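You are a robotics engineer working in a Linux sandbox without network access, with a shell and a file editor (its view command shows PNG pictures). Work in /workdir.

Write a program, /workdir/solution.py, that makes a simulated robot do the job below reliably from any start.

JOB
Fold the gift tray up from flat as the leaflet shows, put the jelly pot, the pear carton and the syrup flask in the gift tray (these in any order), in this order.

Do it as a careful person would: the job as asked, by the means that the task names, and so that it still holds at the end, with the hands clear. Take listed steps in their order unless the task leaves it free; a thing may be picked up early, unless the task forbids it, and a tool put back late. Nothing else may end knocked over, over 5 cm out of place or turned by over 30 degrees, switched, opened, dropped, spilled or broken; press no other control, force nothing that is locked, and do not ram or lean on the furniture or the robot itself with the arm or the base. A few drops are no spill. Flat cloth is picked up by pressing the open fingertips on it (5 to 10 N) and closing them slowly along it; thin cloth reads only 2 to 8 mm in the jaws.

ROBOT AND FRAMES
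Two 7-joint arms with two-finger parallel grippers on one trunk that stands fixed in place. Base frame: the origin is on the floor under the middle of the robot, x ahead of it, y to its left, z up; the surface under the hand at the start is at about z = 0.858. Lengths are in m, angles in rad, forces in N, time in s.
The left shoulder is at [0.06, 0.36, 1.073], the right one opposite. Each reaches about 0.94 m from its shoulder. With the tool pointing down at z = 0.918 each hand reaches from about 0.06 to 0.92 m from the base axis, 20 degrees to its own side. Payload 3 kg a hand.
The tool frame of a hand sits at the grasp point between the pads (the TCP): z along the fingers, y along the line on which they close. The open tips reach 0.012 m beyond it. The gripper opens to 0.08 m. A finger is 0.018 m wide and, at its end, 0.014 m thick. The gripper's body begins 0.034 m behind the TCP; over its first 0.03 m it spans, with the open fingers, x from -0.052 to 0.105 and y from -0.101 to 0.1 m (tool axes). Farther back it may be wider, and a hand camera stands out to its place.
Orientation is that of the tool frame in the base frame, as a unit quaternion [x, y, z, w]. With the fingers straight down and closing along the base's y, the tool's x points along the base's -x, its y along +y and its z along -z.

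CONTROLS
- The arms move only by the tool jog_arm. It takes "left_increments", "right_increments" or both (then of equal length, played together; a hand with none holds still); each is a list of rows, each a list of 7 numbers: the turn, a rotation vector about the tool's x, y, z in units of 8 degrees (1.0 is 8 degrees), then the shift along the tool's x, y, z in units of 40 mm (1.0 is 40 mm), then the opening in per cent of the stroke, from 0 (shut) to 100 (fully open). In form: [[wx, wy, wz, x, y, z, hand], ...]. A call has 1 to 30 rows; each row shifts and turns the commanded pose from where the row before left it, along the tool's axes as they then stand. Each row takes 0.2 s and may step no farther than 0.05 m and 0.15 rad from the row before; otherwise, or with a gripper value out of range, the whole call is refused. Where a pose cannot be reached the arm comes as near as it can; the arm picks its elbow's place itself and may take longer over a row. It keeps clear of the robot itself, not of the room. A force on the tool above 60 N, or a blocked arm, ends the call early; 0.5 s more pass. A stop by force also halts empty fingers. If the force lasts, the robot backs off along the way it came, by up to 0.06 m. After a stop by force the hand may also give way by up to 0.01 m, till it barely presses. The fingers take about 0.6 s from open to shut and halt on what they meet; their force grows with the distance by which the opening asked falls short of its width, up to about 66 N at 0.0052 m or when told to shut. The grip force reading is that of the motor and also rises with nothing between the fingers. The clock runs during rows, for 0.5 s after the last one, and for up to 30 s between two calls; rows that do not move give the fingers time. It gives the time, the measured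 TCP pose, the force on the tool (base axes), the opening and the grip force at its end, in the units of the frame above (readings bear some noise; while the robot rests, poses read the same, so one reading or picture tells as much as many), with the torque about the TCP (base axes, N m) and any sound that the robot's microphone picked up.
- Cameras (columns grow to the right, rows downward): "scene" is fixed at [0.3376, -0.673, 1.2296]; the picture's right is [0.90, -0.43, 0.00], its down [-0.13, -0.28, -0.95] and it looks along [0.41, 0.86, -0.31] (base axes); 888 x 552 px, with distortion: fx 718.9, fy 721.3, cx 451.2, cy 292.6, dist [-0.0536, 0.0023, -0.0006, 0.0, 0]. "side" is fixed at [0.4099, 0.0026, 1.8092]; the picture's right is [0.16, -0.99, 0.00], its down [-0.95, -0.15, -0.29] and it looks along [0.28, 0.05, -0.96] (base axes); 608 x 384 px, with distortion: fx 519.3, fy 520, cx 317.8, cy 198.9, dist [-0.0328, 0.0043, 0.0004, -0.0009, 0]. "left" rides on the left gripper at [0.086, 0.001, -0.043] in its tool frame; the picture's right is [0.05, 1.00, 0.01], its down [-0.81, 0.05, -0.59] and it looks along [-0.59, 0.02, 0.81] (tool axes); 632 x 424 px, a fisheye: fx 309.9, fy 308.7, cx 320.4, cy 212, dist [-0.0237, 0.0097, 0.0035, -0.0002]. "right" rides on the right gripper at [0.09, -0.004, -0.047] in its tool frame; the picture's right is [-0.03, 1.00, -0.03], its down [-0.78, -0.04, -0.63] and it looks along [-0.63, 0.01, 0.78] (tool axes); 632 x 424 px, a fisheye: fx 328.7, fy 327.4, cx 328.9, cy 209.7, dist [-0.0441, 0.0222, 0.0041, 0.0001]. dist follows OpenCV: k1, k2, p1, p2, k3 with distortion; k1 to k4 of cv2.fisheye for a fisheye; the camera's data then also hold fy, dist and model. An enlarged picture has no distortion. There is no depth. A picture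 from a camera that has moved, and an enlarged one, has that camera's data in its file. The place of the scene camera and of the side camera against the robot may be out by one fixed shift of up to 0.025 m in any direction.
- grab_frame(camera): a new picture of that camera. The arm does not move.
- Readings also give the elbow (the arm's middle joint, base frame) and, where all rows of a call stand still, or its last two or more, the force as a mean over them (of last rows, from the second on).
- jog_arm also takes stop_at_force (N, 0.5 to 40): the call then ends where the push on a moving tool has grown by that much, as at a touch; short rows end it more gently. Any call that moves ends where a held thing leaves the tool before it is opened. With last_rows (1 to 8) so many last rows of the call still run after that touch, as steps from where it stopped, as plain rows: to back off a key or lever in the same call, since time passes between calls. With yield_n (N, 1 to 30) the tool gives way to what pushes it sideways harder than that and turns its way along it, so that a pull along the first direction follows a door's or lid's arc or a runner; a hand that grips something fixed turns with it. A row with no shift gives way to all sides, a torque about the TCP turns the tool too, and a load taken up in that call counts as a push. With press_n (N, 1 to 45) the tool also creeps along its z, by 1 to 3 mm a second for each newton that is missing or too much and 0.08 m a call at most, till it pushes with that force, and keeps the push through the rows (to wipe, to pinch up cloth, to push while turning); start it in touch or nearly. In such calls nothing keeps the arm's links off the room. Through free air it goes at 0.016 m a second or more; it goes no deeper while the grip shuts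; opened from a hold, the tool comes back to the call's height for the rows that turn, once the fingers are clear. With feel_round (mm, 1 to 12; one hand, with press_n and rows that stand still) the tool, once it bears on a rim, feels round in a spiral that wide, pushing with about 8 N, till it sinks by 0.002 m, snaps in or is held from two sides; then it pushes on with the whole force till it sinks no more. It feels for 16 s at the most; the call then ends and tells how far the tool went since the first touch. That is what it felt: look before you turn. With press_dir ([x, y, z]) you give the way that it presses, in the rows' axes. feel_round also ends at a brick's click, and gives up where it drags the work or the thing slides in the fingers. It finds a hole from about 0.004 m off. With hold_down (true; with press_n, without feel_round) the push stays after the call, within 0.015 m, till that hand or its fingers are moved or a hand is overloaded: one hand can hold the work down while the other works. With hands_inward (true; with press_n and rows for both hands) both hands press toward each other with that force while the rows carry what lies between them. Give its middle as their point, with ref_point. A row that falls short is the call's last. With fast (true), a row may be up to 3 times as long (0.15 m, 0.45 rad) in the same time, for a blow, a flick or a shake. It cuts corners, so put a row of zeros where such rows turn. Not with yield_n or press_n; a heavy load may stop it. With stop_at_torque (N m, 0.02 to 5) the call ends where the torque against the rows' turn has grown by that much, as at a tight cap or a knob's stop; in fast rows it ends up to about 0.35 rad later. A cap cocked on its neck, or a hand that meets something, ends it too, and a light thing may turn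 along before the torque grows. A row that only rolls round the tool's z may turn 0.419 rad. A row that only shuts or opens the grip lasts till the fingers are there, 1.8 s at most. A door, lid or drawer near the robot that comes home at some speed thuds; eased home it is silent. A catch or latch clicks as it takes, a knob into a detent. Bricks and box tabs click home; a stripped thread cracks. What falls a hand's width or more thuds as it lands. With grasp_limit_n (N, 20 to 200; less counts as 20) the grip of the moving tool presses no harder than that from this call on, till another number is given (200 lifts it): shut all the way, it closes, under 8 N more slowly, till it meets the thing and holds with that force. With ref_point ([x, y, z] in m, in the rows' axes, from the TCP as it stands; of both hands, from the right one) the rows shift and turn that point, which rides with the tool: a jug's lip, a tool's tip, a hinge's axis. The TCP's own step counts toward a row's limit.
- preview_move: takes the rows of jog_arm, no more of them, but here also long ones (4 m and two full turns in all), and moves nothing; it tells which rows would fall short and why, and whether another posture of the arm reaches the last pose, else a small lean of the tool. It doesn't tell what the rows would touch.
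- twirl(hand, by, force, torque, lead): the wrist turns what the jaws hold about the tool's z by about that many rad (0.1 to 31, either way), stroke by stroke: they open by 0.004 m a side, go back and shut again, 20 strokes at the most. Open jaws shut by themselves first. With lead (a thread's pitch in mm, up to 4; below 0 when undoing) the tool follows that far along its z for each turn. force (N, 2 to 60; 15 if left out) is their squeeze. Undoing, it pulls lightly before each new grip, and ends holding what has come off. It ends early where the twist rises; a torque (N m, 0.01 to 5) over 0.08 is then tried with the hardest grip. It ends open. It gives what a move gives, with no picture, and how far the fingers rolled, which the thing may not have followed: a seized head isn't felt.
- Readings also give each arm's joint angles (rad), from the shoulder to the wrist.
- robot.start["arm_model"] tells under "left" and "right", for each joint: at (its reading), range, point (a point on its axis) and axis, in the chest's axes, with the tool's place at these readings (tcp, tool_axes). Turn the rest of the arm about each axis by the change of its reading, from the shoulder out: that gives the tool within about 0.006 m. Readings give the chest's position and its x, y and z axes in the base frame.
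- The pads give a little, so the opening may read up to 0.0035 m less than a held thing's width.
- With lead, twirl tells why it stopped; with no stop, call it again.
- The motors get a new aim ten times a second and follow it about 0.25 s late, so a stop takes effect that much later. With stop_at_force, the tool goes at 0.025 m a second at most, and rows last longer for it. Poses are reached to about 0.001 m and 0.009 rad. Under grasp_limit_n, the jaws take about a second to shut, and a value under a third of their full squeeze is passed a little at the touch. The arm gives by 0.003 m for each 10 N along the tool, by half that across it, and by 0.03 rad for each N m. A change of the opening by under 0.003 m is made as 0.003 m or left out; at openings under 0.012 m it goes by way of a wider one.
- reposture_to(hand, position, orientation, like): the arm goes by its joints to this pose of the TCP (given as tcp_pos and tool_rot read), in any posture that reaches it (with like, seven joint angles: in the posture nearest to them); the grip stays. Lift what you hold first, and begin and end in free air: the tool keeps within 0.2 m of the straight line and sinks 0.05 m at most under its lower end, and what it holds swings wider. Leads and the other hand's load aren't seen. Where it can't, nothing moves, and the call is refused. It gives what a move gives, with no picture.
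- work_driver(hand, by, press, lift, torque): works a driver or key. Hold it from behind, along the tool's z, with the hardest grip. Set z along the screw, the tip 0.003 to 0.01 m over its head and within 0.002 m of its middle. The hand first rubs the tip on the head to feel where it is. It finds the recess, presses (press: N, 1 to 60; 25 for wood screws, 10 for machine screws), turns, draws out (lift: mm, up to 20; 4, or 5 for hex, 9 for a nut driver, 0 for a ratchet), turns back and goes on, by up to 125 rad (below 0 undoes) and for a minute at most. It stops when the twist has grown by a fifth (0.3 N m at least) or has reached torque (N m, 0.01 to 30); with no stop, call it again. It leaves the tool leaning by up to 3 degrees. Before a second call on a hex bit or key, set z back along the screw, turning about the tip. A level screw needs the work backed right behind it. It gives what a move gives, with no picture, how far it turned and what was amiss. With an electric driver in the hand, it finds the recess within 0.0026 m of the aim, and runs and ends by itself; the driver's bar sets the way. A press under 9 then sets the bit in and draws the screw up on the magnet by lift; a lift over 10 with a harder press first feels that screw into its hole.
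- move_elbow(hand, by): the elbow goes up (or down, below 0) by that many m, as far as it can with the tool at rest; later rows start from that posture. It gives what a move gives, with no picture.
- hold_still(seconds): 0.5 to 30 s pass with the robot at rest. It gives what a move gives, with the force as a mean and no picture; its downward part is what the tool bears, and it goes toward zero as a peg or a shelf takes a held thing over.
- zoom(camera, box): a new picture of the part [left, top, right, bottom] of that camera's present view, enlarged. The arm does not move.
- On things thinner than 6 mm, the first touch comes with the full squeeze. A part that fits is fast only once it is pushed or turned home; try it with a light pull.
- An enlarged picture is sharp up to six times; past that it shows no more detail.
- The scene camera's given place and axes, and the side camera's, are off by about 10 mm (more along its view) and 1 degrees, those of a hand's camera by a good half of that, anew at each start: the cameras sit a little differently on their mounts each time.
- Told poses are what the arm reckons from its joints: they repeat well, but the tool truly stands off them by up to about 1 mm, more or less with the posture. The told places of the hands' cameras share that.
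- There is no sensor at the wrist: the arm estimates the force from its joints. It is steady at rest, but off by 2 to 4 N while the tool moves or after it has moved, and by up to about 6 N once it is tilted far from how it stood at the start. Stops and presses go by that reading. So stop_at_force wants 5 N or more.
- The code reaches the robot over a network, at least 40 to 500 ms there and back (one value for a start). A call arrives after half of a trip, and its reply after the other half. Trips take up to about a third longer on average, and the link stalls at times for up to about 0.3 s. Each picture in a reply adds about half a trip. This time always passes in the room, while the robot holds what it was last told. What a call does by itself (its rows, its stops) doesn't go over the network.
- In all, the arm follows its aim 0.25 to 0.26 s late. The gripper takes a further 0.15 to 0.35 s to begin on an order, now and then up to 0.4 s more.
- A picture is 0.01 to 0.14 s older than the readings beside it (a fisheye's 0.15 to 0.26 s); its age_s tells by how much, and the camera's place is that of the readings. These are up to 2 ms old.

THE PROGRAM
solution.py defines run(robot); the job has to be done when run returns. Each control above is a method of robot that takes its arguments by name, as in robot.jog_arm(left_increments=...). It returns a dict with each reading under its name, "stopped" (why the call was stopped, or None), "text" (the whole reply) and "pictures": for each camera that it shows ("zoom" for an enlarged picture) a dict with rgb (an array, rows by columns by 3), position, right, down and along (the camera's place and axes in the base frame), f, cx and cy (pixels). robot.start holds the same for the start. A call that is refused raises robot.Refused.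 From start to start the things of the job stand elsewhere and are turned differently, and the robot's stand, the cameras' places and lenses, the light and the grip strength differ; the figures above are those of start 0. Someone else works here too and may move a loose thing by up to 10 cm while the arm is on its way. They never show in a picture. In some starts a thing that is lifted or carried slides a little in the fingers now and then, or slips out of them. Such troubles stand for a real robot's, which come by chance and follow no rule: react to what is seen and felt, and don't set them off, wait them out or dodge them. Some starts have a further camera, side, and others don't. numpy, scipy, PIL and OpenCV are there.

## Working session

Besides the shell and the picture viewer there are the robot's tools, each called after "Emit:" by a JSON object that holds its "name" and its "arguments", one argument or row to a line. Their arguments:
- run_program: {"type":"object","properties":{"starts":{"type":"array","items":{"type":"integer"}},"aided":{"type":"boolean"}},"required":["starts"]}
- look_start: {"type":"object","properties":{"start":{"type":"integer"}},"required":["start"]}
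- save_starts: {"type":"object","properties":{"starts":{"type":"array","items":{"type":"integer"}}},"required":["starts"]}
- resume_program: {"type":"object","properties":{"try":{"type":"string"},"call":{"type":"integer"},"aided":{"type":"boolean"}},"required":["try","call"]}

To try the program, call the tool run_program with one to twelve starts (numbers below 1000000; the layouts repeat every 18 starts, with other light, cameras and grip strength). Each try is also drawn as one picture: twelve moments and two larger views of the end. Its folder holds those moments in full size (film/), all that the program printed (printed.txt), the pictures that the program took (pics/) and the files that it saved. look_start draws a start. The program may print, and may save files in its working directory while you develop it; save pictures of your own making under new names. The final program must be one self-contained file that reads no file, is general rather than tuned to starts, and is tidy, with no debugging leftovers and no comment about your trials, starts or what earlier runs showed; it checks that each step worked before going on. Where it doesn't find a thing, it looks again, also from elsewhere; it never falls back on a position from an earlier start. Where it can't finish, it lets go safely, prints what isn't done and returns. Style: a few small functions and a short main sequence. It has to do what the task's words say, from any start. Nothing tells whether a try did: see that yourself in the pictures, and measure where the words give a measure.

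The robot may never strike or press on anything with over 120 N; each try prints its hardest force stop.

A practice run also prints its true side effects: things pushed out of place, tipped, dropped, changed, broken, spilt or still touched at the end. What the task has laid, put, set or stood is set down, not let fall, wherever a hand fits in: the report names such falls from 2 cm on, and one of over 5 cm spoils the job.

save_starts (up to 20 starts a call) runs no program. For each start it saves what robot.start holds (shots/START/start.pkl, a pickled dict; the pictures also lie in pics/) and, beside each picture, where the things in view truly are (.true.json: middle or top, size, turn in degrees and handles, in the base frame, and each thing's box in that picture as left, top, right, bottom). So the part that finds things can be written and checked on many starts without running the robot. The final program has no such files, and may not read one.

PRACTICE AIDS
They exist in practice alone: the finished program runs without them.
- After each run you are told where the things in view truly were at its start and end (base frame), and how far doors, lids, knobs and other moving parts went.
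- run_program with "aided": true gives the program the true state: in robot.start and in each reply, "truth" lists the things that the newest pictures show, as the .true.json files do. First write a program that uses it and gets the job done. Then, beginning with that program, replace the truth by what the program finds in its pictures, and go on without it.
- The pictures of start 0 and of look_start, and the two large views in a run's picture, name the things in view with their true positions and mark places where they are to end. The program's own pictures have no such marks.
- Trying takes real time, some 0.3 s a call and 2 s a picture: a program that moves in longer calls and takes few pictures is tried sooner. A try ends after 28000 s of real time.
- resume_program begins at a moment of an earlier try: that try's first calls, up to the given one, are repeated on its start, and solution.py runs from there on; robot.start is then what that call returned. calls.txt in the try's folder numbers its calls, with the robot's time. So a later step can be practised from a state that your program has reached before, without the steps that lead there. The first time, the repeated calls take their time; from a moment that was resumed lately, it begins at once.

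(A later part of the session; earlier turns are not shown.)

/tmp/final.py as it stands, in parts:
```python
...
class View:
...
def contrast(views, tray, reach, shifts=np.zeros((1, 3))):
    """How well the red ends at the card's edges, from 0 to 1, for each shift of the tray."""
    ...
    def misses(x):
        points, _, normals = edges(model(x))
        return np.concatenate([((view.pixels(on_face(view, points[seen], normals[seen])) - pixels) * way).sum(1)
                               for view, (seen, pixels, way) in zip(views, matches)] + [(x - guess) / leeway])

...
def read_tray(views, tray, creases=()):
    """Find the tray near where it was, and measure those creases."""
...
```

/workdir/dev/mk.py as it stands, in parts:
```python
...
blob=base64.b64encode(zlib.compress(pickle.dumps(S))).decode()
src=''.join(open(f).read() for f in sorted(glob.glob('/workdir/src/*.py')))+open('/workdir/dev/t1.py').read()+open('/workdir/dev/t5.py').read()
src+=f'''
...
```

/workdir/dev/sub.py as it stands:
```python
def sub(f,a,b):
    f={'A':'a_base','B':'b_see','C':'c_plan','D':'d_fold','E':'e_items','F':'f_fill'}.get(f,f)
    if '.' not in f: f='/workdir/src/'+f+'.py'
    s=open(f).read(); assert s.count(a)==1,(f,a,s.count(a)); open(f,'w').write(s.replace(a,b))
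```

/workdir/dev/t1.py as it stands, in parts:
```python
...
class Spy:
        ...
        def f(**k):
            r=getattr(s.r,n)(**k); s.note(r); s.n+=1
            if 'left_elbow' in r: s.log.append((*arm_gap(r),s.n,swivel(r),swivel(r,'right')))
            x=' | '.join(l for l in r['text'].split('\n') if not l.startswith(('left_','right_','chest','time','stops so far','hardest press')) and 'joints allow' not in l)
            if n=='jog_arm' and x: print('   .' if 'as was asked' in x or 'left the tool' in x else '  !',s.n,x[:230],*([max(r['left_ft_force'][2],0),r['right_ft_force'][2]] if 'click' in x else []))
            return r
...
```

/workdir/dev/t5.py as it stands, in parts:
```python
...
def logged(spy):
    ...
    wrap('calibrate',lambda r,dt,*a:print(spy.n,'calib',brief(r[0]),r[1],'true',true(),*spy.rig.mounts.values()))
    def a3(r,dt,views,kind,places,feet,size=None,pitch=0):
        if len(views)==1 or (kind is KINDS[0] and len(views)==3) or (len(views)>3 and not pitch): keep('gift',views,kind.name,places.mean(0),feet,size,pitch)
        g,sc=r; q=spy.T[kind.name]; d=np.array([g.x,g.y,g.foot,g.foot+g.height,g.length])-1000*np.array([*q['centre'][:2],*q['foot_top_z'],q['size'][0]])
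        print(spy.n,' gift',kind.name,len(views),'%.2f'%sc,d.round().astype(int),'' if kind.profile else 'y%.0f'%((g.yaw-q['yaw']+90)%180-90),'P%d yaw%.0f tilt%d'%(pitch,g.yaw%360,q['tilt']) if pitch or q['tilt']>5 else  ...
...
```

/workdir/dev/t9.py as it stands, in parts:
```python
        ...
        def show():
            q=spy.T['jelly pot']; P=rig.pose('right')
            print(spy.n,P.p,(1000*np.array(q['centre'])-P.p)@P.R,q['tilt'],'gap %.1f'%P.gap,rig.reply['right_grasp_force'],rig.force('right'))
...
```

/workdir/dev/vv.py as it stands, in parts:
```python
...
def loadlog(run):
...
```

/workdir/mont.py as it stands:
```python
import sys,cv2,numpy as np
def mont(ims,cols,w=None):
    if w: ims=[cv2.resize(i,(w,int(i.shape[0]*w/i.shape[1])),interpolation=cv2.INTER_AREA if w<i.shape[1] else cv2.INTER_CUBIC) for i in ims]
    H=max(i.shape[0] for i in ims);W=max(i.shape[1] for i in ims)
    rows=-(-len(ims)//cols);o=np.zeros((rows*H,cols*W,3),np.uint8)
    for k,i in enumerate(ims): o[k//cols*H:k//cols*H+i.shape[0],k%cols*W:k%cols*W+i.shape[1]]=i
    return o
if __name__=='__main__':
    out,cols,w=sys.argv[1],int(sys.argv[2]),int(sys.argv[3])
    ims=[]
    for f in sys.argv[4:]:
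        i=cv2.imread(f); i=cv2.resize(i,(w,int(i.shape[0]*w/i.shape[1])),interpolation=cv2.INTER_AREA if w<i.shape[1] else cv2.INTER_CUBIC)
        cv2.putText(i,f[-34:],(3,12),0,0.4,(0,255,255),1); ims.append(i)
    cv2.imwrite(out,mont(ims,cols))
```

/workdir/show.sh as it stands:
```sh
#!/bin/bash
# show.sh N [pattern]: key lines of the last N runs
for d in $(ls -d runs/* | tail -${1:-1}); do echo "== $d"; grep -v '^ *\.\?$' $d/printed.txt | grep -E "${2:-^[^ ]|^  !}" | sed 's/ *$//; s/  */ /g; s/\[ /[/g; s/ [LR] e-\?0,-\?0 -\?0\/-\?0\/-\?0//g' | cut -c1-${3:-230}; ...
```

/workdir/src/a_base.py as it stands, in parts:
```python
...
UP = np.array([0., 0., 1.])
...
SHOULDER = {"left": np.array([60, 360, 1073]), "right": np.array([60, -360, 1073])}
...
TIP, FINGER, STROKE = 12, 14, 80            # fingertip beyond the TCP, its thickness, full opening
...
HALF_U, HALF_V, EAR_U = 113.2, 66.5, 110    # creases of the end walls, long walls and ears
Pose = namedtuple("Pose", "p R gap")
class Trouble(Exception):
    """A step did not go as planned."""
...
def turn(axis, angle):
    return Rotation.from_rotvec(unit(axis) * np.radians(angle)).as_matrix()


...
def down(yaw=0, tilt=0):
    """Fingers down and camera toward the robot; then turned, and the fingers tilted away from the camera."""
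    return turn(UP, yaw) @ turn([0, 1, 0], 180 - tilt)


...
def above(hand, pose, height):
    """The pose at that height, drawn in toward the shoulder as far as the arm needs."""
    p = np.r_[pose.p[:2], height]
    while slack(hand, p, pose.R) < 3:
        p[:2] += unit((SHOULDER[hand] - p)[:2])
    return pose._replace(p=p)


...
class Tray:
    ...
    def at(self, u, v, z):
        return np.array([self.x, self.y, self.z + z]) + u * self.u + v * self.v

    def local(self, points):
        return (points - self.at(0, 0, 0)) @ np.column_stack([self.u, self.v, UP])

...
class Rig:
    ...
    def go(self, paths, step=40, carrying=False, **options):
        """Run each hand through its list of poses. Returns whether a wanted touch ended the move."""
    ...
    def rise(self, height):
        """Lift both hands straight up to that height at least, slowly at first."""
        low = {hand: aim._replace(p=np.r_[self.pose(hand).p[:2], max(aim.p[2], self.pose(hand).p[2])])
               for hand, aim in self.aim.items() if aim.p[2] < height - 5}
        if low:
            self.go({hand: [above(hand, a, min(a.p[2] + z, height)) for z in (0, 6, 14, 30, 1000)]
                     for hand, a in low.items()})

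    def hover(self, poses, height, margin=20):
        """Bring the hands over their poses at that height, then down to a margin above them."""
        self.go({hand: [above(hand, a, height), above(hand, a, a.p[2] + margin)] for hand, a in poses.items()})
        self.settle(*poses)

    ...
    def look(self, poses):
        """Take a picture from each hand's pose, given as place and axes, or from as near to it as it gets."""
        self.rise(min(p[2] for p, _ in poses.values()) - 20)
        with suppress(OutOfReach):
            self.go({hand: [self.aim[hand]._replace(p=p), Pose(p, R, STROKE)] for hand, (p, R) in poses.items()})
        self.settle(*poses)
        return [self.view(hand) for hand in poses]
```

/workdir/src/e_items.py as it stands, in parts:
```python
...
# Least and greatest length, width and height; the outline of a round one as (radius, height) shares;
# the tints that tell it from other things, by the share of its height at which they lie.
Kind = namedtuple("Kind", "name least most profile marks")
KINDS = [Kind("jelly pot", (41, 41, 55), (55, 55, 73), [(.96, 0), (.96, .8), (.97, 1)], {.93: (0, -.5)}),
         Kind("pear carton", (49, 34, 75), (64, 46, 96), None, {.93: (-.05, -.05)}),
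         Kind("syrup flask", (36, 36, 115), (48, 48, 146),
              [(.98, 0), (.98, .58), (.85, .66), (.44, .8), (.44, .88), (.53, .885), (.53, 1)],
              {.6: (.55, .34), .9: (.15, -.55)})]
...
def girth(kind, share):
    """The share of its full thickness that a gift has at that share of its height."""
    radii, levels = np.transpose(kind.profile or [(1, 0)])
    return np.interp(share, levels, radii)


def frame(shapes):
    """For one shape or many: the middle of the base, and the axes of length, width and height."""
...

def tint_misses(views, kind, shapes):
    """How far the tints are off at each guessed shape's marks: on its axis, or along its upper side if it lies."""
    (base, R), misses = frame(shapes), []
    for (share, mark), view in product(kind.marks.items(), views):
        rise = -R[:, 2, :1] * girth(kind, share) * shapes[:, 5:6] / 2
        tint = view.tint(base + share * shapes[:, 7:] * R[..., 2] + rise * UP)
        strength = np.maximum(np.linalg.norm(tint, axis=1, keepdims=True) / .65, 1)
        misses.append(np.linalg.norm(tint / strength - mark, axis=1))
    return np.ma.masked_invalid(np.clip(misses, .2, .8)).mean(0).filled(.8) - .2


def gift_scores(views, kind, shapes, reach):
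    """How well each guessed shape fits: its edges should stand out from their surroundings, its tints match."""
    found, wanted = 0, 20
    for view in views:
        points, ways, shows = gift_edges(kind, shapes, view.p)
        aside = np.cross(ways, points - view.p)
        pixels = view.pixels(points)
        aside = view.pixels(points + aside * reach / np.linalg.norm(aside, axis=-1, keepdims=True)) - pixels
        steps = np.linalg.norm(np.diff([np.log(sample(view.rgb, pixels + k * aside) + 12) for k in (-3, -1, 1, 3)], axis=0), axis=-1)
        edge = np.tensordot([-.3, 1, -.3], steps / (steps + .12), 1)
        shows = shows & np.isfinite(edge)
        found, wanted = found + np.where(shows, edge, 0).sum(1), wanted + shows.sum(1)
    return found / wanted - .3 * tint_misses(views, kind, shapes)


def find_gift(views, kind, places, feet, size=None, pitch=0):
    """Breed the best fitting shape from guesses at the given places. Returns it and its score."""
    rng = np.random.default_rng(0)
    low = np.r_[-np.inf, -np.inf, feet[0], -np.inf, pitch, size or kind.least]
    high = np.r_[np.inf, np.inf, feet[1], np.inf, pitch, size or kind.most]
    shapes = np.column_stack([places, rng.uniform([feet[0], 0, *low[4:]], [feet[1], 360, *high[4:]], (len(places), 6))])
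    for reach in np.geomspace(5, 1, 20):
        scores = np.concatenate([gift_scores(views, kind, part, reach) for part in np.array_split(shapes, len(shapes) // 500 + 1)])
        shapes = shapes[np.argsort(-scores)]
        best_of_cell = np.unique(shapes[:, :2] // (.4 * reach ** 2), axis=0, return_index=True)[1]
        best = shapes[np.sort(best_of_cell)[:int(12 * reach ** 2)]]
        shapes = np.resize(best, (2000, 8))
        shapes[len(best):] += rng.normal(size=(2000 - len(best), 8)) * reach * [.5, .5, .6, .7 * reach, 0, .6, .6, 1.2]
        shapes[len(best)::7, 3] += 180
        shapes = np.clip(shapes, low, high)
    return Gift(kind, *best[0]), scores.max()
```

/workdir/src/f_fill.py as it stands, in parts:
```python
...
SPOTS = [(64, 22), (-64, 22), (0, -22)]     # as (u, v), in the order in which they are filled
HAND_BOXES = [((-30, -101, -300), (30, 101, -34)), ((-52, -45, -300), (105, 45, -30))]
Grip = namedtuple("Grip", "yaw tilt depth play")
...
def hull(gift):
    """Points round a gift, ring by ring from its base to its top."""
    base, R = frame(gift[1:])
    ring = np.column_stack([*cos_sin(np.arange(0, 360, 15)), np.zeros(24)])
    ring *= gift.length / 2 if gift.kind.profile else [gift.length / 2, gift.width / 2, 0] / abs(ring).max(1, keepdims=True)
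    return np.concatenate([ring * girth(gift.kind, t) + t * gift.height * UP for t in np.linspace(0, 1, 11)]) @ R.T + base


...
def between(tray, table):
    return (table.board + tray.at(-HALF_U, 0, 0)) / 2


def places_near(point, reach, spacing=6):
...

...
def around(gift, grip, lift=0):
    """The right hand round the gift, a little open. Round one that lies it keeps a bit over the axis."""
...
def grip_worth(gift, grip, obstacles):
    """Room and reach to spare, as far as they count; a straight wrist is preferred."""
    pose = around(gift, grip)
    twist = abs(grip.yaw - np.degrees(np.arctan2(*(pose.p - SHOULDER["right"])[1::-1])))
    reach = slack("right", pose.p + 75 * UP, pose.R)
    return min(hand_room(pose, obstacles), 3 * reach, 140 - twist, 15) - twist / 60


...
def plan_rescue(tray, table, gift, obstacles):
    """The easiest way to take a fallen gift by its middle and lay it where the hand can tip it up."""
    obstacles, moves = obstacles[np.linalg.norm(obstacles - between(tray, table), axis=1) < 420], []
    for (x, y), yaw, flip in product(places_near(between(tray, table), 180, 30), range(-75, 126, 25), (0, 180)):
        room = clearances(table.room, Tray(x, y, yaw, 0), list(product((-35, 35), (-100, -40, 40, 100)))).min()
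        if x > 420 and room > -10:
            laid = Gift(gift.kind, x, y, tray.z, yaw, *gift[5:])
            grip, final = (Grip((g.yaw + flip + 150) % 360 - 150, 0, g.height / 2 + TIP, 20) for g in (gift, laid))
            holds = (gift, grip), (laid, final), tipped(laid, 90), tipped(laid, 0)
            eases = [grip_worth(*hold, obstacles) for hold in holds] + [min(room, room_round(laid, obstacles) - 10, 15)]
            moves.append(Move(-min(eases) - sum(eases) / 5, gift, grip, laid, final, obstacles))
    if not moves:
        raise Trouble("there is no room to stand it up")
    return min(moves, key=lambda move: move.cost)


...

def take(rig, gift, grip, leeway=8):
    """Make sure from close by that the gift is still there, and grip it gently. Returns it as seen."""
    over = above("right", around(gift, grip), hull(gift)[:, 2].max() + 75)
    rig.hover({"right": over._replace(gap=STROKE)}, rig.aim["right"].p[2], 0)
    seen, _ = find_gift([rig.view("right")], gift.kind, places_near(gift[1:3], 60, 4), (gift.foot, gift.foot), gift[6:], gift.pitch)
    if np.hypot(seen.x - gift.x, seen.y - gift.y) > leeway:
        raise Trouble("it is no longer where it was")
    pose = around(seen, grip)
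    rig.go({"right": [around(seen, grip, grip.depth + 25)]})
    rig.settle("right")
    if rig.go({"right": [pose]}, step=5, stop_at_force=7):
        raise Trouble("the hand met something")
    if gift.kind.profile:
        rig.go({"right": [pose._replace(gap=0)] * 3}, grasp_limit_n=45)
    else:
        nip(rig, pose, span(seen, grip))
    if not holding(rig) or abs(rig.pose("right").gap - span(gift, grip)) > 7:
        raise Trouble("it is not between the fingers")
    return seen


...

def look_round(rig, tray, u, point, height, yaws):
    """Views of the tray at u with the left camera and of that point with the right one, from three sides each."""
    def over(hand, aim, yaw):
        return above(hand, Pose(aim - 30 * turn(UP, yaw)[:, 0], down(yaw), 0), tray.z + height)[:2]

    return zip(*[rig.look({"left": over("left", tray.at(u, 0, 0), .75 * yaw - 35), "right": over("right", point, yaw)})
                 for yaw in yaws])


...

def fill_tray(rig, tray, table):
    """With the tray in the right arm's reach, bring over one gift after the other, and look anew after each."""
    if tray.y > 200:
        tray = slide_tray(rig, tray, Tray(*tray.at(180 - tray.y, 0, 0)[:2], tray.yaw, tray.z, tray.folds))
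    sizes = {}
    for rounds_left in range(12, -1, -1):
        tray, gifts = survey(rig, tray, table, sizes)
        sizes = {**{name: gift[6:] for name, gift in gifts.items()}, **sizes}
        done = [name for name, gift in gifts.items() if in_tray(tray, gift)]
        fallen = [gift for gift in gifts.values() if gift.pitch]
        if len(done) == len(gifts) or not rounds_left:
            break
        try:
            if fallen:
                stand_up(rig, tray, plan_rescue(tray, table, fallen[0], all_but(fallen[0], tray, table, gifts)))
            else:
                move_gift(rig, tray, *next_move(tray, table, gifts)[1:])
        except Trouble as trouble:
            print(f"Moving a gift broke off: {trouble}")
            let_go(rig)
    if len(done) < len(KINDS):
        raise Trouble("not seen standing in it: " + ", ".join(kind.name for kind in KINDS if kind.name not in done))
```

View /workdir/v/fallen.png

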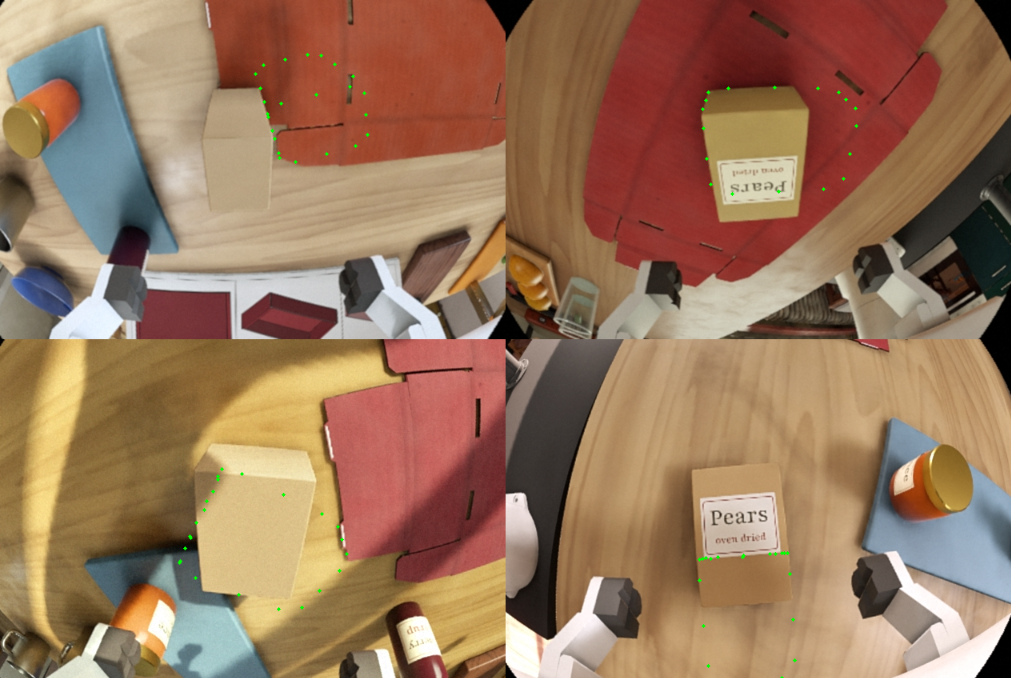

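```bash
cd /workdir && python3 - <<'E'
exec(open('/workdir/dev/sub.py').read())
sub('E','''# the tints that tell it from other things, by the share of its height at which they lie.
Kind = namedtuple("Kind", "name least most profile marks")''','''# the tints that tell it from other things, by the share of its height at which they lie.
Kind = namedtuple("Kind", "name least most profile tints")''')
sub('E','{.93: (-.05, -.05)}','{.25: (-.05, -.05), .94: (-.05, -.05)}')
s=open('src/e_items.py').read(); i=s.index('def tint_misses'); j=s.index('def gift_scores')
s=s[:i]+'''def marks(kind, lying):
    """Where each tint shows from above, in shares of the gift's length, width and height."""
    for share, tint in kind.tints.items():
        for aside in (0,) if kind.profile else (-.3, .3):
            if lying:
                yield (-girth(kind, share) / 2, aside, share), tint
            else:
                yield ((0, 0, share) if kind.profile else (share - .6, aside, 1)), tint


def tint_misses(views, kind, shapes):
    """How far the tints seen on each guessed shape are off."""
    (base, R), misses = frame(shapes), []
    for (shares, wanted), view in product(marks(kind, shapes[0, 4] > 0), views):
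        tint = view.tint(base + (R * shapes[:, None, 5:]) @ shares)
        strength = np.maximum(np.linalg.norm(tint, axis=1, keepdims=True) / .65, 1)
        misses.append(np.linalg.norm(tint / strength - wanted, axis=1))
    return np.ma.masked_invalid(np.clip(misses, .2, .8)).mean(0).filled(.8) - .2


'''+s[j:]
open('src/e_items.py','w').write(s)
sub('E','def find_gift(views, kind, places, feet, size=None, pitch=0):','def find_gift(views, kind, places, feet, size=None, pitch=0, yaws=(0, 360)):')
sub('E','rng.uniform([feet[0], 0, *low[4:]], [feet[1], 360, *high[4:]], (len(places), 6))','rng.uniform(*np.c_[feet, yaws, [low[4:], high[4:]]], (len(places), 6))')
sub('/workdir/dev/t5.py','feet,size=None,pitch=0):','feet,size=None,pitch=0,yaws=0):')
E
cat > dev/g4.py <<'E'
import sys; sys.path[:0]=['/workdir/dev']
from vv import *
for run in sys.argv[1:]:
  out=[]; last=None
  for e in loadlog(run):
    if e['tag']!='gift' or len(e['views'])!=1: continue
    name,mid,feet,size,pitch=(*e['extra'],0)[:5]; q=e['T'][name]; k=[k for k in KINDS if k.name==name][0]; c=1000*np.array(q['centre'][:2])
    if (name,*c//3,np.linalg.norm(c-mid)>20)==last: continue
    last=(name,*c//3,np.linalg.norm(c-mid)>20)
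    yaw=q['yaw']+(90 if pitch else 0)
    if pitch and k.profile: yaws=(0,360)
    else: yaws=(yaw-3,yaw+3)
    r=[find_gift(e['views'],k,places_near(mid,*a),(feet[0]-4,feet[0]+4),size,pitch,yaws) for a in ((4,2),(60,4))]
    out.append('%s%s%s '%(name[:3],'L' if pitch else '','' if np.linalg.norm(c-mid)<12 else ' GONE')+' '.join('%.2f(%d)'%(s,np.hypot(*(g[1:3]-c))) for g,s in r))
  print(run,' | '.join(out),flush=True)
E
python3 dev/g4.py 133_start2 133_start5 133_start7 133_start13 132_start38 111_start13 128_start37 128_start40 117_start12 117_start14 117_start16
cat > dev/g5.py <<'E'
import sys; sys.path[:0]=['/workdir/dev']
from vv import *
k=KINDS[1]
for run,n in (('133_start13',79),('133_start13',125),('133_start5',96),('133_start5',163),('133_start7',121),('133_start7',166),('132_start38',72)):
    e=[e for e in loadlog(run) if e['tag']=='gift' and e['n']==n and e['extra'][0]==k.name][0]; name,mid,feet,s,_=e['extra']; q=e['T'][name]; out=[]
    for size,pitch in [(s,0),(s,90),((s[1],s[0],s[2]),90)]:
        g,sc=find_gift(e['views'],k,places_near(mid,300),feet,size,pitch)
        out.append('%.2f(%d,%d y%d)'%(sc,g.x-1000*q['centre'][0],g.y-1000*q['centre'][1],g.yaw%360))
    print(run,n,q['tilt'],q['yaw'],*out,flush=True)
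E
python3 dev/g5.py
```

```text
133_start2 pea 0.29(1) 0.29(1) | pea 0.15(0) 0.16(45)
133_start5 syr 0.34(5) 0.34(5) | pea 0.32(0) 0.32(0) | peaL 0.28(0) 0.28(0) | peaL 0.32(0) 0.32(0) | peaL 0.22(2) 0.22(2) | peaL 0.24(1) 0.24(1) | peaL 0.21(0) 0.21(0) | jel 0.29(1) 0.29(1) | jelL 0.21(0) 0.21(0) | jelL 0.22(0) 0.22(1) | jel 0.29(1) 0.29(1) | pea 0.31(1) 0.31(1) | syr 0.31(5) 0.31(6)
133_start7 syr 0.29(4) 0.29(4) | pea 0.28(0) 0.28(0) | peaL 0.24(1) 0.24(1) | peaL 0.21(1) 0.21(1)
133_start13 pea 0.31(1) 0.31(1) | peaL 0.26(1) 0.26(1) | peaL 0.20(1) 0.18(56) | peaL GONE 0.15(141) 0.15(123)
132_start38 pea 0.31(1) 0.31(1) | jel 0.27(0) 0.27(0) | pea 0.26(0) 0.25(0) | jel 0.27(2) 0.27(2) | syr 0.27(0) 0.27(0) | syrL 0.28(0) 0.29(0) | syrL 0.27(0) 0.27(0) | syrL 0.26(1) 0.26(1) | syr 0.31(0) 0.31(0)
111_start13 jel 0.15(22) 0.14(22) | pea 0.31(1) 0.31(0) | jel 0.30(1) 0.30(1) | syr 0.26(1) 0.26(1)
128_start37 pea 0.28(0) 0.28(0) | jel 0.28(3) 0.28(3) | syr 0.33(5) 0.33(5)
128_start40 pea 0.31(1) 0.31(1) | jel 0.30(1) 0.30(1) | syr 0.31(3) 0.30(3)
117_start12 pea 0.29(0) 0.29(0) | jel 0.28(1) 0.28(0) | syr 0.29(4) 0.29(3)
117_start14 jel 0.29(2) 0.29(2) | pea 0.25(1) 0.25(1) | syr 0.27(6) 0.27(6)
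117_start16 pea 0.27(1) 0.27(0) | jel 0.31(0) 0.31(0) | syr 0.32(4) 0.32(2)
133_start13 79 90 39.0 0.18(43,-354 y183) 0.19(92,-284 y227) 0.27(0,0 y129)
133_start13 125 90 15.0 0.17(251,-105 y7) 0.19(304,-38 y226) 0.18(299,-36 y219)
133_start5 96 90 -112.0 0.19(139,-271 y30) 0.19(68,-141 y288) 0.28(-1,0 y338)
133_start5 163 90 -170.0 0.19(215,-94 y357) 0.18(144,18 y287) 0.24(0,0 y280)
133_start7 121 90 -179.0 0.17(-41,-168 y100) 0.21(8,0 y92) 0.31(0,-1 y91)
133_start7 166 90 34.0 0.17(38,-403 y101) 0.19(-2,2 y318) 0.33(0,0 y122)
132_start38 72 0 -6.0 0.27(-1,0 y353) 0.19(19,-388 y204) 0.17(15,-379 y22)
```

```bash
cd /workdir && python3 - <<'E'
exec(open('/workdir/dev/sub.py').read())
s=open('src/f_fill.py').read(); i=s.index('def take('); j=s.index('    if rig.go({"right": [pose]}, step=5')
s=s[:i]+'''def look_closely(rig, gift, grip):
    """Find the gift again from just over it; in doubt, also from higher up on either side."""
    views, over = [], around(gift, grip)._replace(gap=STROKE)
    for aside in (0, 70, -70):
        p = np.r_[(over.p + aside * over.R[:, 1])[:2], hull(gift)[:, 2].max() + 75 + abs(aside)]
        rig.rise(p[2])
        rig.hover({"right": over._replace(p=p)}, rig.aim["right"].p[2], 0)
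        views.append(rig.view("right"))
        seen, score = find_gift(views, gift.kind, places_near(gift[1:3], 60, 4), [gift.foot] * 2, gift[6:], gift.pitch, [gift.yaw] * 2)
        if score > SEEN:
            break
    return gift._replace(x=seen.x, y=seen.y)


def take(rig, gift, grip, leeway=8):
    """Make sure that the gift is still there, and grip it: glass firmly, card gently. Returns it as seen."""
    seen = look_closely(rig, gift, grip)
    if np.hypot(seen.x - gift.x, seen.y - gift.y) > leeway:
        raise Trouble("it is no longer where it was")
    pose = around(seen, grip)
    rig.hover({"right": pose}, rig.aim["right"].p[2], 50)
'''+s[j:]
i=s.index('def look_round('); j=s.index('def fill_tray(')
s=s[:i]+'''def look_round(rig, tray, point, height, yaws):
    """Views of the tray with the left camera and of that point with the right one, from three sides each."""
    def over(hand, aim, yaw):
        return above(hand, Pose(aim - 30 * turn(UP, yaw)[:, 0], down(yaw), 0), tray.z + height)[:2]

    middle = tray.at(max(30, tray.local(point)[0] + 300), 0, 0)
    return zip(*[rig.look({"left": over("left", middle, .75 * yaw - 35), "right": over("right", point, yaw)}) for yaw in yaws])


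def postures(kind, size):
    """The ways in which a gift can come to rest, as size and pitch: a box has two kinds of side to lie on."""
    return [(size, 0), (size, 90)] + ([((size[1], size[0], size[2]), 90)] if size and not kind.profile else [])


def survey(rig, tray, table, sizes):
    """Look in the tray and on the board. What does not show clearly is sought from elsewhere, standing or fallen."""
    def best(least):
        return {gift.kind.name: gift for gift, score in sorted(found, key=lambda pair: pair[1]) if score > least}

    inner, outer = look_round(rig, tray, table.board, 265, (90, 0, -80))
    seen, found = read_tray(inner, tray), []
    tray = seen if contrast(inner, seen, 2)[0] > .2 else find_tray_again(rig, tray, table)
    for kind in KINDS:
        size = sizes.get(kind.name)
        found.append(find_gift(outer, kind, places_near(table.board, 210), (tray.z + (0 if size else 9), tray.z + 13), size))
        if size:
            found.append(find_gift(inner, kind, places_near(tray.at(0, 0, 0), 120), (tray.z, tray.z + 6), size))
    for point in between(tray, table), np.r_[460, table.board[1:]]:
        doubtful = [kind for kind in KINDS if kind.name not in best(CLEARLY_SEEN)]
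        if doubtful:
            inner, outer = look_round(rig, tray, point, 310, (-60, 20, 100))
            found += [find_gift(inner + outer, kind, places_near(point, 300), (tray.z, tray.z + 13), *posture)
                      for kind in doubtful for posture in postures(kind, sizes.get(kind.name))]
    return tray, best(SEEN)


'''+s[j:]
s=s.replace('''    inner, outer = look_round(rig, tray, table.board, 265, (90, 0, -80))
    seen, found = read_tray(inner, tray), []
    tray = seen if contrast(inner, seen, 2)[0] > .2 else find_tray_again(rig, tray, table)
''','''    (tray, inner, outer), found = first_look(rig, tray, table), []
''').replace('''def postures(''','''def first_look(rig, tray, table):
    """The tray as it stands now, with views of it and of the board; if need be, from higher up."""
    for height, yaws in (265, (90, 0, -80)), (330, (-50, 30, 100)):
        inner, outer = look_round(rig, tray, table.board, height, yaws)
        seen = read_tray(inner, tray)
        if contrast(inner, seen, 2)[0] > .2:
            return seen, inner, outer
    raise Trouble("the tray is not to be seen")


def postures(''')
open('src/f_fill.py','w').write(s)
sub('F','''HAND_BOXES = [''','''SEEN, CLEARLY_SEEN = .205, .25              # scores of a gift's fit
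HAND_BOXES = [''')
sub('F','''    twist = abs(grip.yaw - np.degrees(np.arctan2(*(pose.p - SHOULDER["right"])[1::-1])))''','''    twist = grip.yaw - np.degrees(np.arctan2(*(pose.p - SHOULDER["right"])[1::-1]))''')
sub('F','140 - twist, 15) - twist / 60','100 + twist, 160 - twist, 15) - abs(twist) / 60')
sub('F','range(-75, 126, 25)','range(-25, 101, 25)')
sub('F','(g.yaw + flip + 150) % 360 - 150','(g.yaw + flip + 120) % 360 - 120')
sub('F','if x > 420 and room > -10:','if x > 430 and room > -10 and tray.local([x, y, 0])[0] < -HALF_U:')
E
cat > fl.sh <<'E'
#!/bin/bash
./show.sh $1 '^[^ ]|^  !|rror' 150 | grep -vE ' (survey|find|slid|calib|recheck|set|took) |thud$|: dropped' | awk '!($2=="gift" && $5==3 && $6>=0.25) && !($2=="gift" && $5>=3 && $6<0.195) && !($2=="gift" && $5==1 && $6>0.24)' | sed "s/'name': //; s/'centre': //; s/'size': \[[^]]*\], //; s/, 'foot_top_z.*//; s/jelly //g; s/pear //g; s/syrup //g; s/gift //" | python3 -c "
import sys,re
for l in sys.stdin:
    if ' move ' in l:
        v=[[round(float(x)) for x in g.split()] for g in re.findall(r'\[([^\]]*)\]',l)]
        print(*l.split()[:3],v[0][:2],'L' if v[0][4] else '',v[1][0],'->',v[2][:2],v[3][0] if len(v)>3 else '')
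    else: print(l.rstrip())"
E
python3 dev/mk.py drop2
```

```text
(no output)
```

Emit:
{"name": "run_program", "arguments": {
  "starts": [2,7,13],
  "aided": true
}}

```text
start 2: the program ran to its end; ended at 960 s after 474 calls; force stops 0; side effects: none; picture: runs/134_start2/film.png
truly, at the start (base frame, m): gift tray middle [0.557, 0.203, 0.857], turned 92.0 degrees; jelly pot middle [0.495, -0.166, 0.898], turned 3.0 degrees; gift tray inside top [0.553, 0.203, 0.858], turned 92.0 degrees; pear carton middle [0.581, -0.178, 0.91], turned -6.0 degrees; syrup flask middle [0.669, -0.157, 0.932], turned 120.0 degrees; hazelnut cup middle [0.581, -0.334, 0.893], turned -138.0 degrees; gift tray right board middle [0.575, -0.169, 0.861], turned -91.0 degrees; muesli bowl middle [0.787, -0.409, 0.883], turned 51.0 degrees; oat cup middle [0.555, -0.445, 0.893], turned -84.0 degrees; gift tray right back ear middle [0.464, 0.339, 0.857], turned to 0.0 degrees (shut 90.0, open 0.0); gift tray back wall middle [0.467, 0.2, 0.857], turned to 0.0 degrees (shut 90.0, open 0.0); gift tray leaflet middle [0.876, -0.017, 0.988], turned -98.0 degrees; gift tray right outer wall middle [0.553, 0.34, 0.857], turned to 0.0 degrees (shut 90.0, open 0.0); gift tray left inner wall middle [0.563, 0.011, 0.857], turned to 0.0 degrees (shut 90.0, open 0.0); gift tray right wall top middle [0.552, 0.368, 0.857], turned to 0.0 degrees (shut 90.0, open 0.0); gift tray right inner wall middle [0.551, 0.395, 0.857], turned to 0.0 degrees (shut 90.0, open 0.0)
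truly, at the end (base frame, m): gift tray middle [0.499, 0.19, 0.857], turned 88.0 degrees; jelly pot middle [0.426, -0.086, 0.878], turned 142.0 degrees; gift tray inside top [0.495, 0.19, 0.858], turned 88.0 degrees; pear carton middle [0.523, 0.246, 0.9], turned 89.0 degrees; syrup flask middle [0.669, -0.157, 0.932], turned 120.0 degrees; gift tray back wall middle [0.408, 0.193, 0.857], turned to 0.0 degrees (shut 90.0, open 0.0); gift tray left inner wall middle [0.493, -0.001, 0.857], turned to 0.1 degrees (shut 90.0, open 0.0); gift tray right board middle [0.575, -0.169, 0.861], turned -91.0 degrees; gift tray right outer wall middle [0.503, 0.328, 0.857], turned to 0.0 degrees (shut 90.0, open 0.0); gift tray left wall top middle [0.494, 0.025, 0.857], turned to 0.0 degrees (shut 90.0, open 0.0); gift tray right back ear middle [0.413, 0.332, 0.857], turned to 0.1 degrees (shut 90.0, open 0.0); gift tray front wall middle [0.589, 0.188, 0.857], turned to 0.0 degrees (shut 90.0, open 0.0); gift tray right wall top middle [0.503, 0.355, 0.857], turned to 0.0 degrees (shut 90.0, open 0.0); gift tray left front ear middle [0.584, 0.049, 0.857], turned to 0.1 degrees (shut 90.0, open 0.0); gift tray left outer wall middle [0.495, 0.053, 0.857], turned to 0.0 degrees (shut 90.0, open 0.0); gift tray right front ear middle [0.592, 0.327, 0.857], turned to 0.1 degrees (shut 90.0, open 0.0)
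truly, parts that move: gift tray right back ear turns from 90 (shut) to 0 (open) degrees: 0 at the start, 0 to 0.1 on the way, 0.1 at the end; gift tray back wall turns from 90 (shut) to 0 (open) degrees: 0 at the start, 0 to 0 on the way, 0 at the end; gift tray right outer wall turns from 90 (shut) to 0 (open) degrees: 0 at the start, 0 to 0 on the way, 0 at the end; gift tray left inner wall turns from 90 (shut) to 0 (open) degrees: 0 at the start, 0 to 0.1 on the way, 0.1 at the end; gift tray right wall top turns from 90 (shut) to 0 (open) degrees: 0 at the start, 0 to 0 on the way, 0 at the end; gift tray right inner wall turns from 90 (shut) to 0 (open) degrees: 0 at the start, 0 to 0 on the way, 0 at the end; gift tray left back ear turns from 90 (shut) to 0 (open) degrees: 0 at the start, 0 to 0 on the way, 0 at the end; gift tray left wall top turns from 90 (shut) to 0 (open) degrees: 0 at the start, 0 to 0 on the way, 0 at the end
                                                                                                                                                                                                                                                                                                                                                                                                                                                                                                                                                                                                                                                                                                                                                                                                                                                                                                                                                                                                                                                                                                                                                                                                                                                                                                                                                                                                                                                                                                   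                                                                                                                                                                                                                                                                                                                                                                                                                                                                                                                                                                                                                                                                                                                                                                                                                                                                                                                                                                                                                                                                                               .

start 7: the program ran to its end; ended at 746 s after 351 calls; force stops 0; side effects: gt syrup was dropped, not set down; syrup flask was let fall 19 cm into its place; picture: runs/134_start7/film.png
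truly, at the start (base frame, m): gift tray middle [0.604, 0.211, 0.867], turned 82.0 degrees; jelly pot middle [0.517, -0.115, 0.908], turned -81.0 degrees; gift tray inside top [0.6, 0.212, 0.869], turned 82.0 degrees; pear carton middle [0.618, -0.134, 0.919], turned 126.0 degrees; syrup flask middle [0.692, -0.144, 0.941], turned 20.0 degrees; gift tray right board middle [0.612, -0.121, 0.871], turned -98.0 degrees; hazelnut cup middle [0.541, -0.269, 0.903], turned -106.0 degrees; gift tray left inner wall middle [0.578, 0.021, 0.867], turned to 0.0 degrees (shut 90.0, open 0.0); gift tray left wall top middle [0.582, 0.048, 0.867], turned to 0.0 degrees (shut 90.0, open 0.0); gift tray left outer wall middle [0.585, 0.075, 0.867], turned to 0.0 degrees (shut 90.0, open 0.0); gift tray left back ear middle [0.497, 0.085, 0.867], turned to 0.0 degrees (shut 90.0, open 0.0); gift tray left front ear middle [0.674, 0.061, 0.867], turned to 0.0 degrees (shut 90.0, open 0.0); gift tray back wall middle [0.514, 0.223, 0.867], turned to 0.0 degrees (shut 90.0, open 0.0); gift tray right back ear middle [0.534, 0.361, 0.867], turned to 0.0 degrees (shut 90.0, open 0.0); gift tray right outer wall middle [0.623, 0.347, 0.867], turned to 0.0 degrees (shut 90.0, open 0.0); gift tray right wall top middle [0.626, 0.374, 0.867], turned to 0.0 degrees (shut 90.0, open 0.0)
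truly, at the end (base frame, m): gift tray middle [0.519, 0.205, 0.867], turned 94.0 degrees; jelly pot middle [0.517, -0.116, 0.908], turned -81.0 degrees; gift tray inside top [0.515, 0.205, 0.869], turned 94.0 degrees; pear carton middle [0.623, -0.142, 0.919], turned 122.0 degrees; syrup flask middle [0.594, -0.034, 0.888], turned -70.0 degrees; gift tray right board middle [0.612, -0.122, 0.871], turned -98.0 degrees; gift tray left inner wall middle [0.532, 0.014, 0.867], turned to -0.1 degrees (shut 90.0, open 0.0); gift tray right outer wall middle [0.509, 0.343, 0.867], turned to 0.0 degrees (shut 90.0, open 0.0); gift tray back wall middle [0.428, 0.199, 0.867], turned to -0.0 degrees (shut 90.0, open 0.0); gift tray left wall top middle [0.53, 0.041, 0.867], turned to -0.0 degrees (shut 90.0, open 0.0); gift tray right back ear middle [0.42, 0.338, 0.867], turned to -0.0 degrees (shut 90.0, open 0.0); gift tray right wall top middle [0.507, 0.37, 0.867], turned to 0.1 degrees (shut 90.0, open 0.0); gift tray left outer wall middle [0.528, 0.068, 0.867], turned to 0.0 degrees (shut 90.0, open 0.0); gift tray left front ear middle [0.617, 0.073, 0.867], turned to 0.0 degrees (shut 90.0, open 0.0); gift tray front wall middle [0.609, 0.212, 0.867], turned to 0.1 degrees (shut 90.0, open 0.0); gift tray right inner wall middle [0.505, 0.397, 0.867], turned to 0.1 degrees (shut 90.0, open 0.0)
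truly, parts that move: gift tray left inner wall turns from 90 (shut) to 0 (open) degrees: 0 at the start, -0.1 to 0 on the way, -0.1 at the end; gift tray left wall top turns from 90 (shut) to 0 (open) degrees: 0 at the start, 0 to 0 on the way, -0 at the end; gift tray left outer wall turns from 90 (shut) to 0 (open) degrees: 0 at the start, 0 to 0 on the way, 0 at the end; gift tray left back ear turns from 90 (shut) to 0 (open) degrees: 0 at the start, 0 to 0 on the way, 0 at the end; gift tray left front ear turns from 90 (shut) to 0 (open) degrees: 0 at the start, 0 to 0 on the way, 0 at the end; gift tray back wall turns from 90 (shut) to 0 (open) degrees: 0 at the start, 0 to 0 on the way, -0 at the end; gift tray right back ear turns from 90 (shut) to 0 (open) degrees: 0 at the start, 0 to 0 on the way, -0 at the end; gift tray right outer wall turns from 90 (shut) to 0 (open) degrees: 0 at the start, 0 to 0 on the way, 0 at the end
                                                                                                                                                                                                                                                                                                                                                                                                                                                                                                                                                                                                                                                                                                                                                                                                                                                                                                                                                                                                                                                                                                                                                                                                                                                                                                                                                                                                                                                                                                   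                                                                                                                                                                                                                                                                                                                                                                                                                                                                                                                                                                                                                                                                                                                                                                                                                                                                                                                                                                                                                                                                                               .

start 13: the program ran to its end; ended at 276 s after 129 calls; force stops 0; side effects: gt pears was dropped, not set down; pear carton was let fall 11 cm into its place; picture: runs/134_start13/film.png
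truly, at the start (base frame, m): gift tray middle [0.593, 0.121, 0.871], turned -51.0 degrees; jelly pot middle [0.574, -0.211, 0.911], turned -133.0 degrees; gift tray inside top [0.596, 0.124, 0.873], turned -51.0 degrees; pear carton middle [0.671, -0.219, 0.924], turned -27.0 degrees; syrup flask middle [0.774, -0.24, 0.95], turned 139.0 degrees; gift tray left back ear middle [0.575, 0.286, 0.871], turned to 0.0 degrees (shut 90.0, open 0.0); gift tray right board middle [0.677, -0.225, 0.875], turned -101.0 degrees; gift tray left outer wall middle [0.507, 0.228, 0.871], turned to 0.0 degrees (shut 90.0, open 0.0); gift tray left wall top middle [0.49, 0.249, 0.871], turned to 0.0 degrees (shut 90.0, open 0.0); gift tray left inner wall middle [0.473, 0.27, 0.871], turned to 0.0 degrees (shut 90.0, open 0.0); hazelnut cup middle [0.694, -0.389, 0.907], turned -94.0 degrees; gift tray back wall middle [0.664, 0.178, 0.871], turned to 0.0 degrees (shut 90.0, open 0.0); juice glass middle [0.582, 0.474, 0.912], turned 93.0 degrees; gift tray left front ear middle [0.436, 0.173, 0.871], turned to 0.0 degrees (shut 90.0, open 0.0); gift tray right front ear middle [0.611, -0.043, 0.871], turned to 0.0 degrees (shut 90.0, open 0.0); gift tray front wall middle [0.523, 0.064, 0.871], turned to 0.0 degrees (shut 90.0, open 0.0)
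truly, at the end (base frame, m): gift tray middle [0.501, 0.18, 0.871], turned -89.0 degrees; jelly pot middle [0.447, -0.138, 0.899], turned 8.0 degrees; gift tray inside top [0.505, 0.18, 0.873], turned -89.0 degrees; pear carton middle [0.653, -0.057, 0.912], turned -79.0 degrees; syrup flask middle [0.774, -0.24, 0.95], turned 139.0 degrees; gift tray right board middle [0.677, -0.225, 0.875], turned -101.0 degrees; gift tray left outer wall middle [0.499, 0.318, 0.871], turned to 0.0 degrees (shut 90.0, open 0.0); gift tray front wall middle [0.411, 0.178, 0.871], turned to -0.0 degrees (shut 90.0, open 0.0); gift tray left front ear middle [0.409, 0.317, 0.871], turned to 0.1 degrees (shut 90.0, open 0.0); gift tray left wall top middle [0.498, 0.345, 0.871], turned to -0.0 degrees (shut 90.0, open 0.0); hazelnut cup middle [0.694, -0.389, 0.907], turned -94.0 degrees; gift tray back wall middle [0.592, 0.182, 0.871], turned to 0.1 degrees (shut 90.0, open 0.0); gift tray left back ear middle [0.588, 0.321, 0.871], turned to 0.0 degrees (shut 90.0, open 0.0); gift tray left inner wall middle [0.497, 0.372, 0.871], turned to 0.0 degrees (shut 90.0, open 0.0); gift tray right outer wall middle [0.504, 0.043, 0.871], turned to -0.0 degrees (shut 90.0, open 0.0); gift tray right front ear middle [0.415, 0.039, 0.871], turned to 0.0 degrees (shut 90.0, open 0.0)
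truly, parts that move: gift tray left back ear turns from 90 (shut) to 0 (open) degrees: 0 at the start, 0 to 0 on the way, 0 at the end; gift tray left outer wall turns from 90 (shut) to 0 (open) degrees: 0 at the start, 0 to 0 on the way, 0 at the end; gift tray left wall top turns from 90 (shut) to 0 (open) degrees: 0 at the start, 0 to 0 on the way, -0 at the end; gift tray left inner wall turns from 90 (shut) to 0 (open) degrees: 0 at the start, 0 to 0 on the way, 0 at the end; gift tray back wall turns from 90 (shut) to 0 (open) degrees: 0 at the start, 0 to 0.1 on the way, 0.1 at the end; gift tray left front ear turns from 90 (shut) to 0 (open) degrees: 0 at the start, 0 to 0.1 on the way, 0.1 at the end; gift tray right front ear turns from 90 (shut) to 0 (open) degrees: 0 at the start, 0 to 0 on the way, 0 at the end; gift tray front wall turns from 90 (shut) to 0 (open) degrees: 0 at the start, 0 to 0 on the way, -0 at the end
                                                                                                                                                                                                                                                                                                                                                                                                                                                                                                                                                                                                                                                                                                                                                                                                                                                                                                                                                                                                                                                                                                                                                                                                                                                                                                                                                                                                                                                                                                       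                                                                                                                                                                                                                                                                                                                                                                                                                                                                                                                                                                                                                                                                                                                                                                                                                                                                                                                                                                                                                                                                                           .
```

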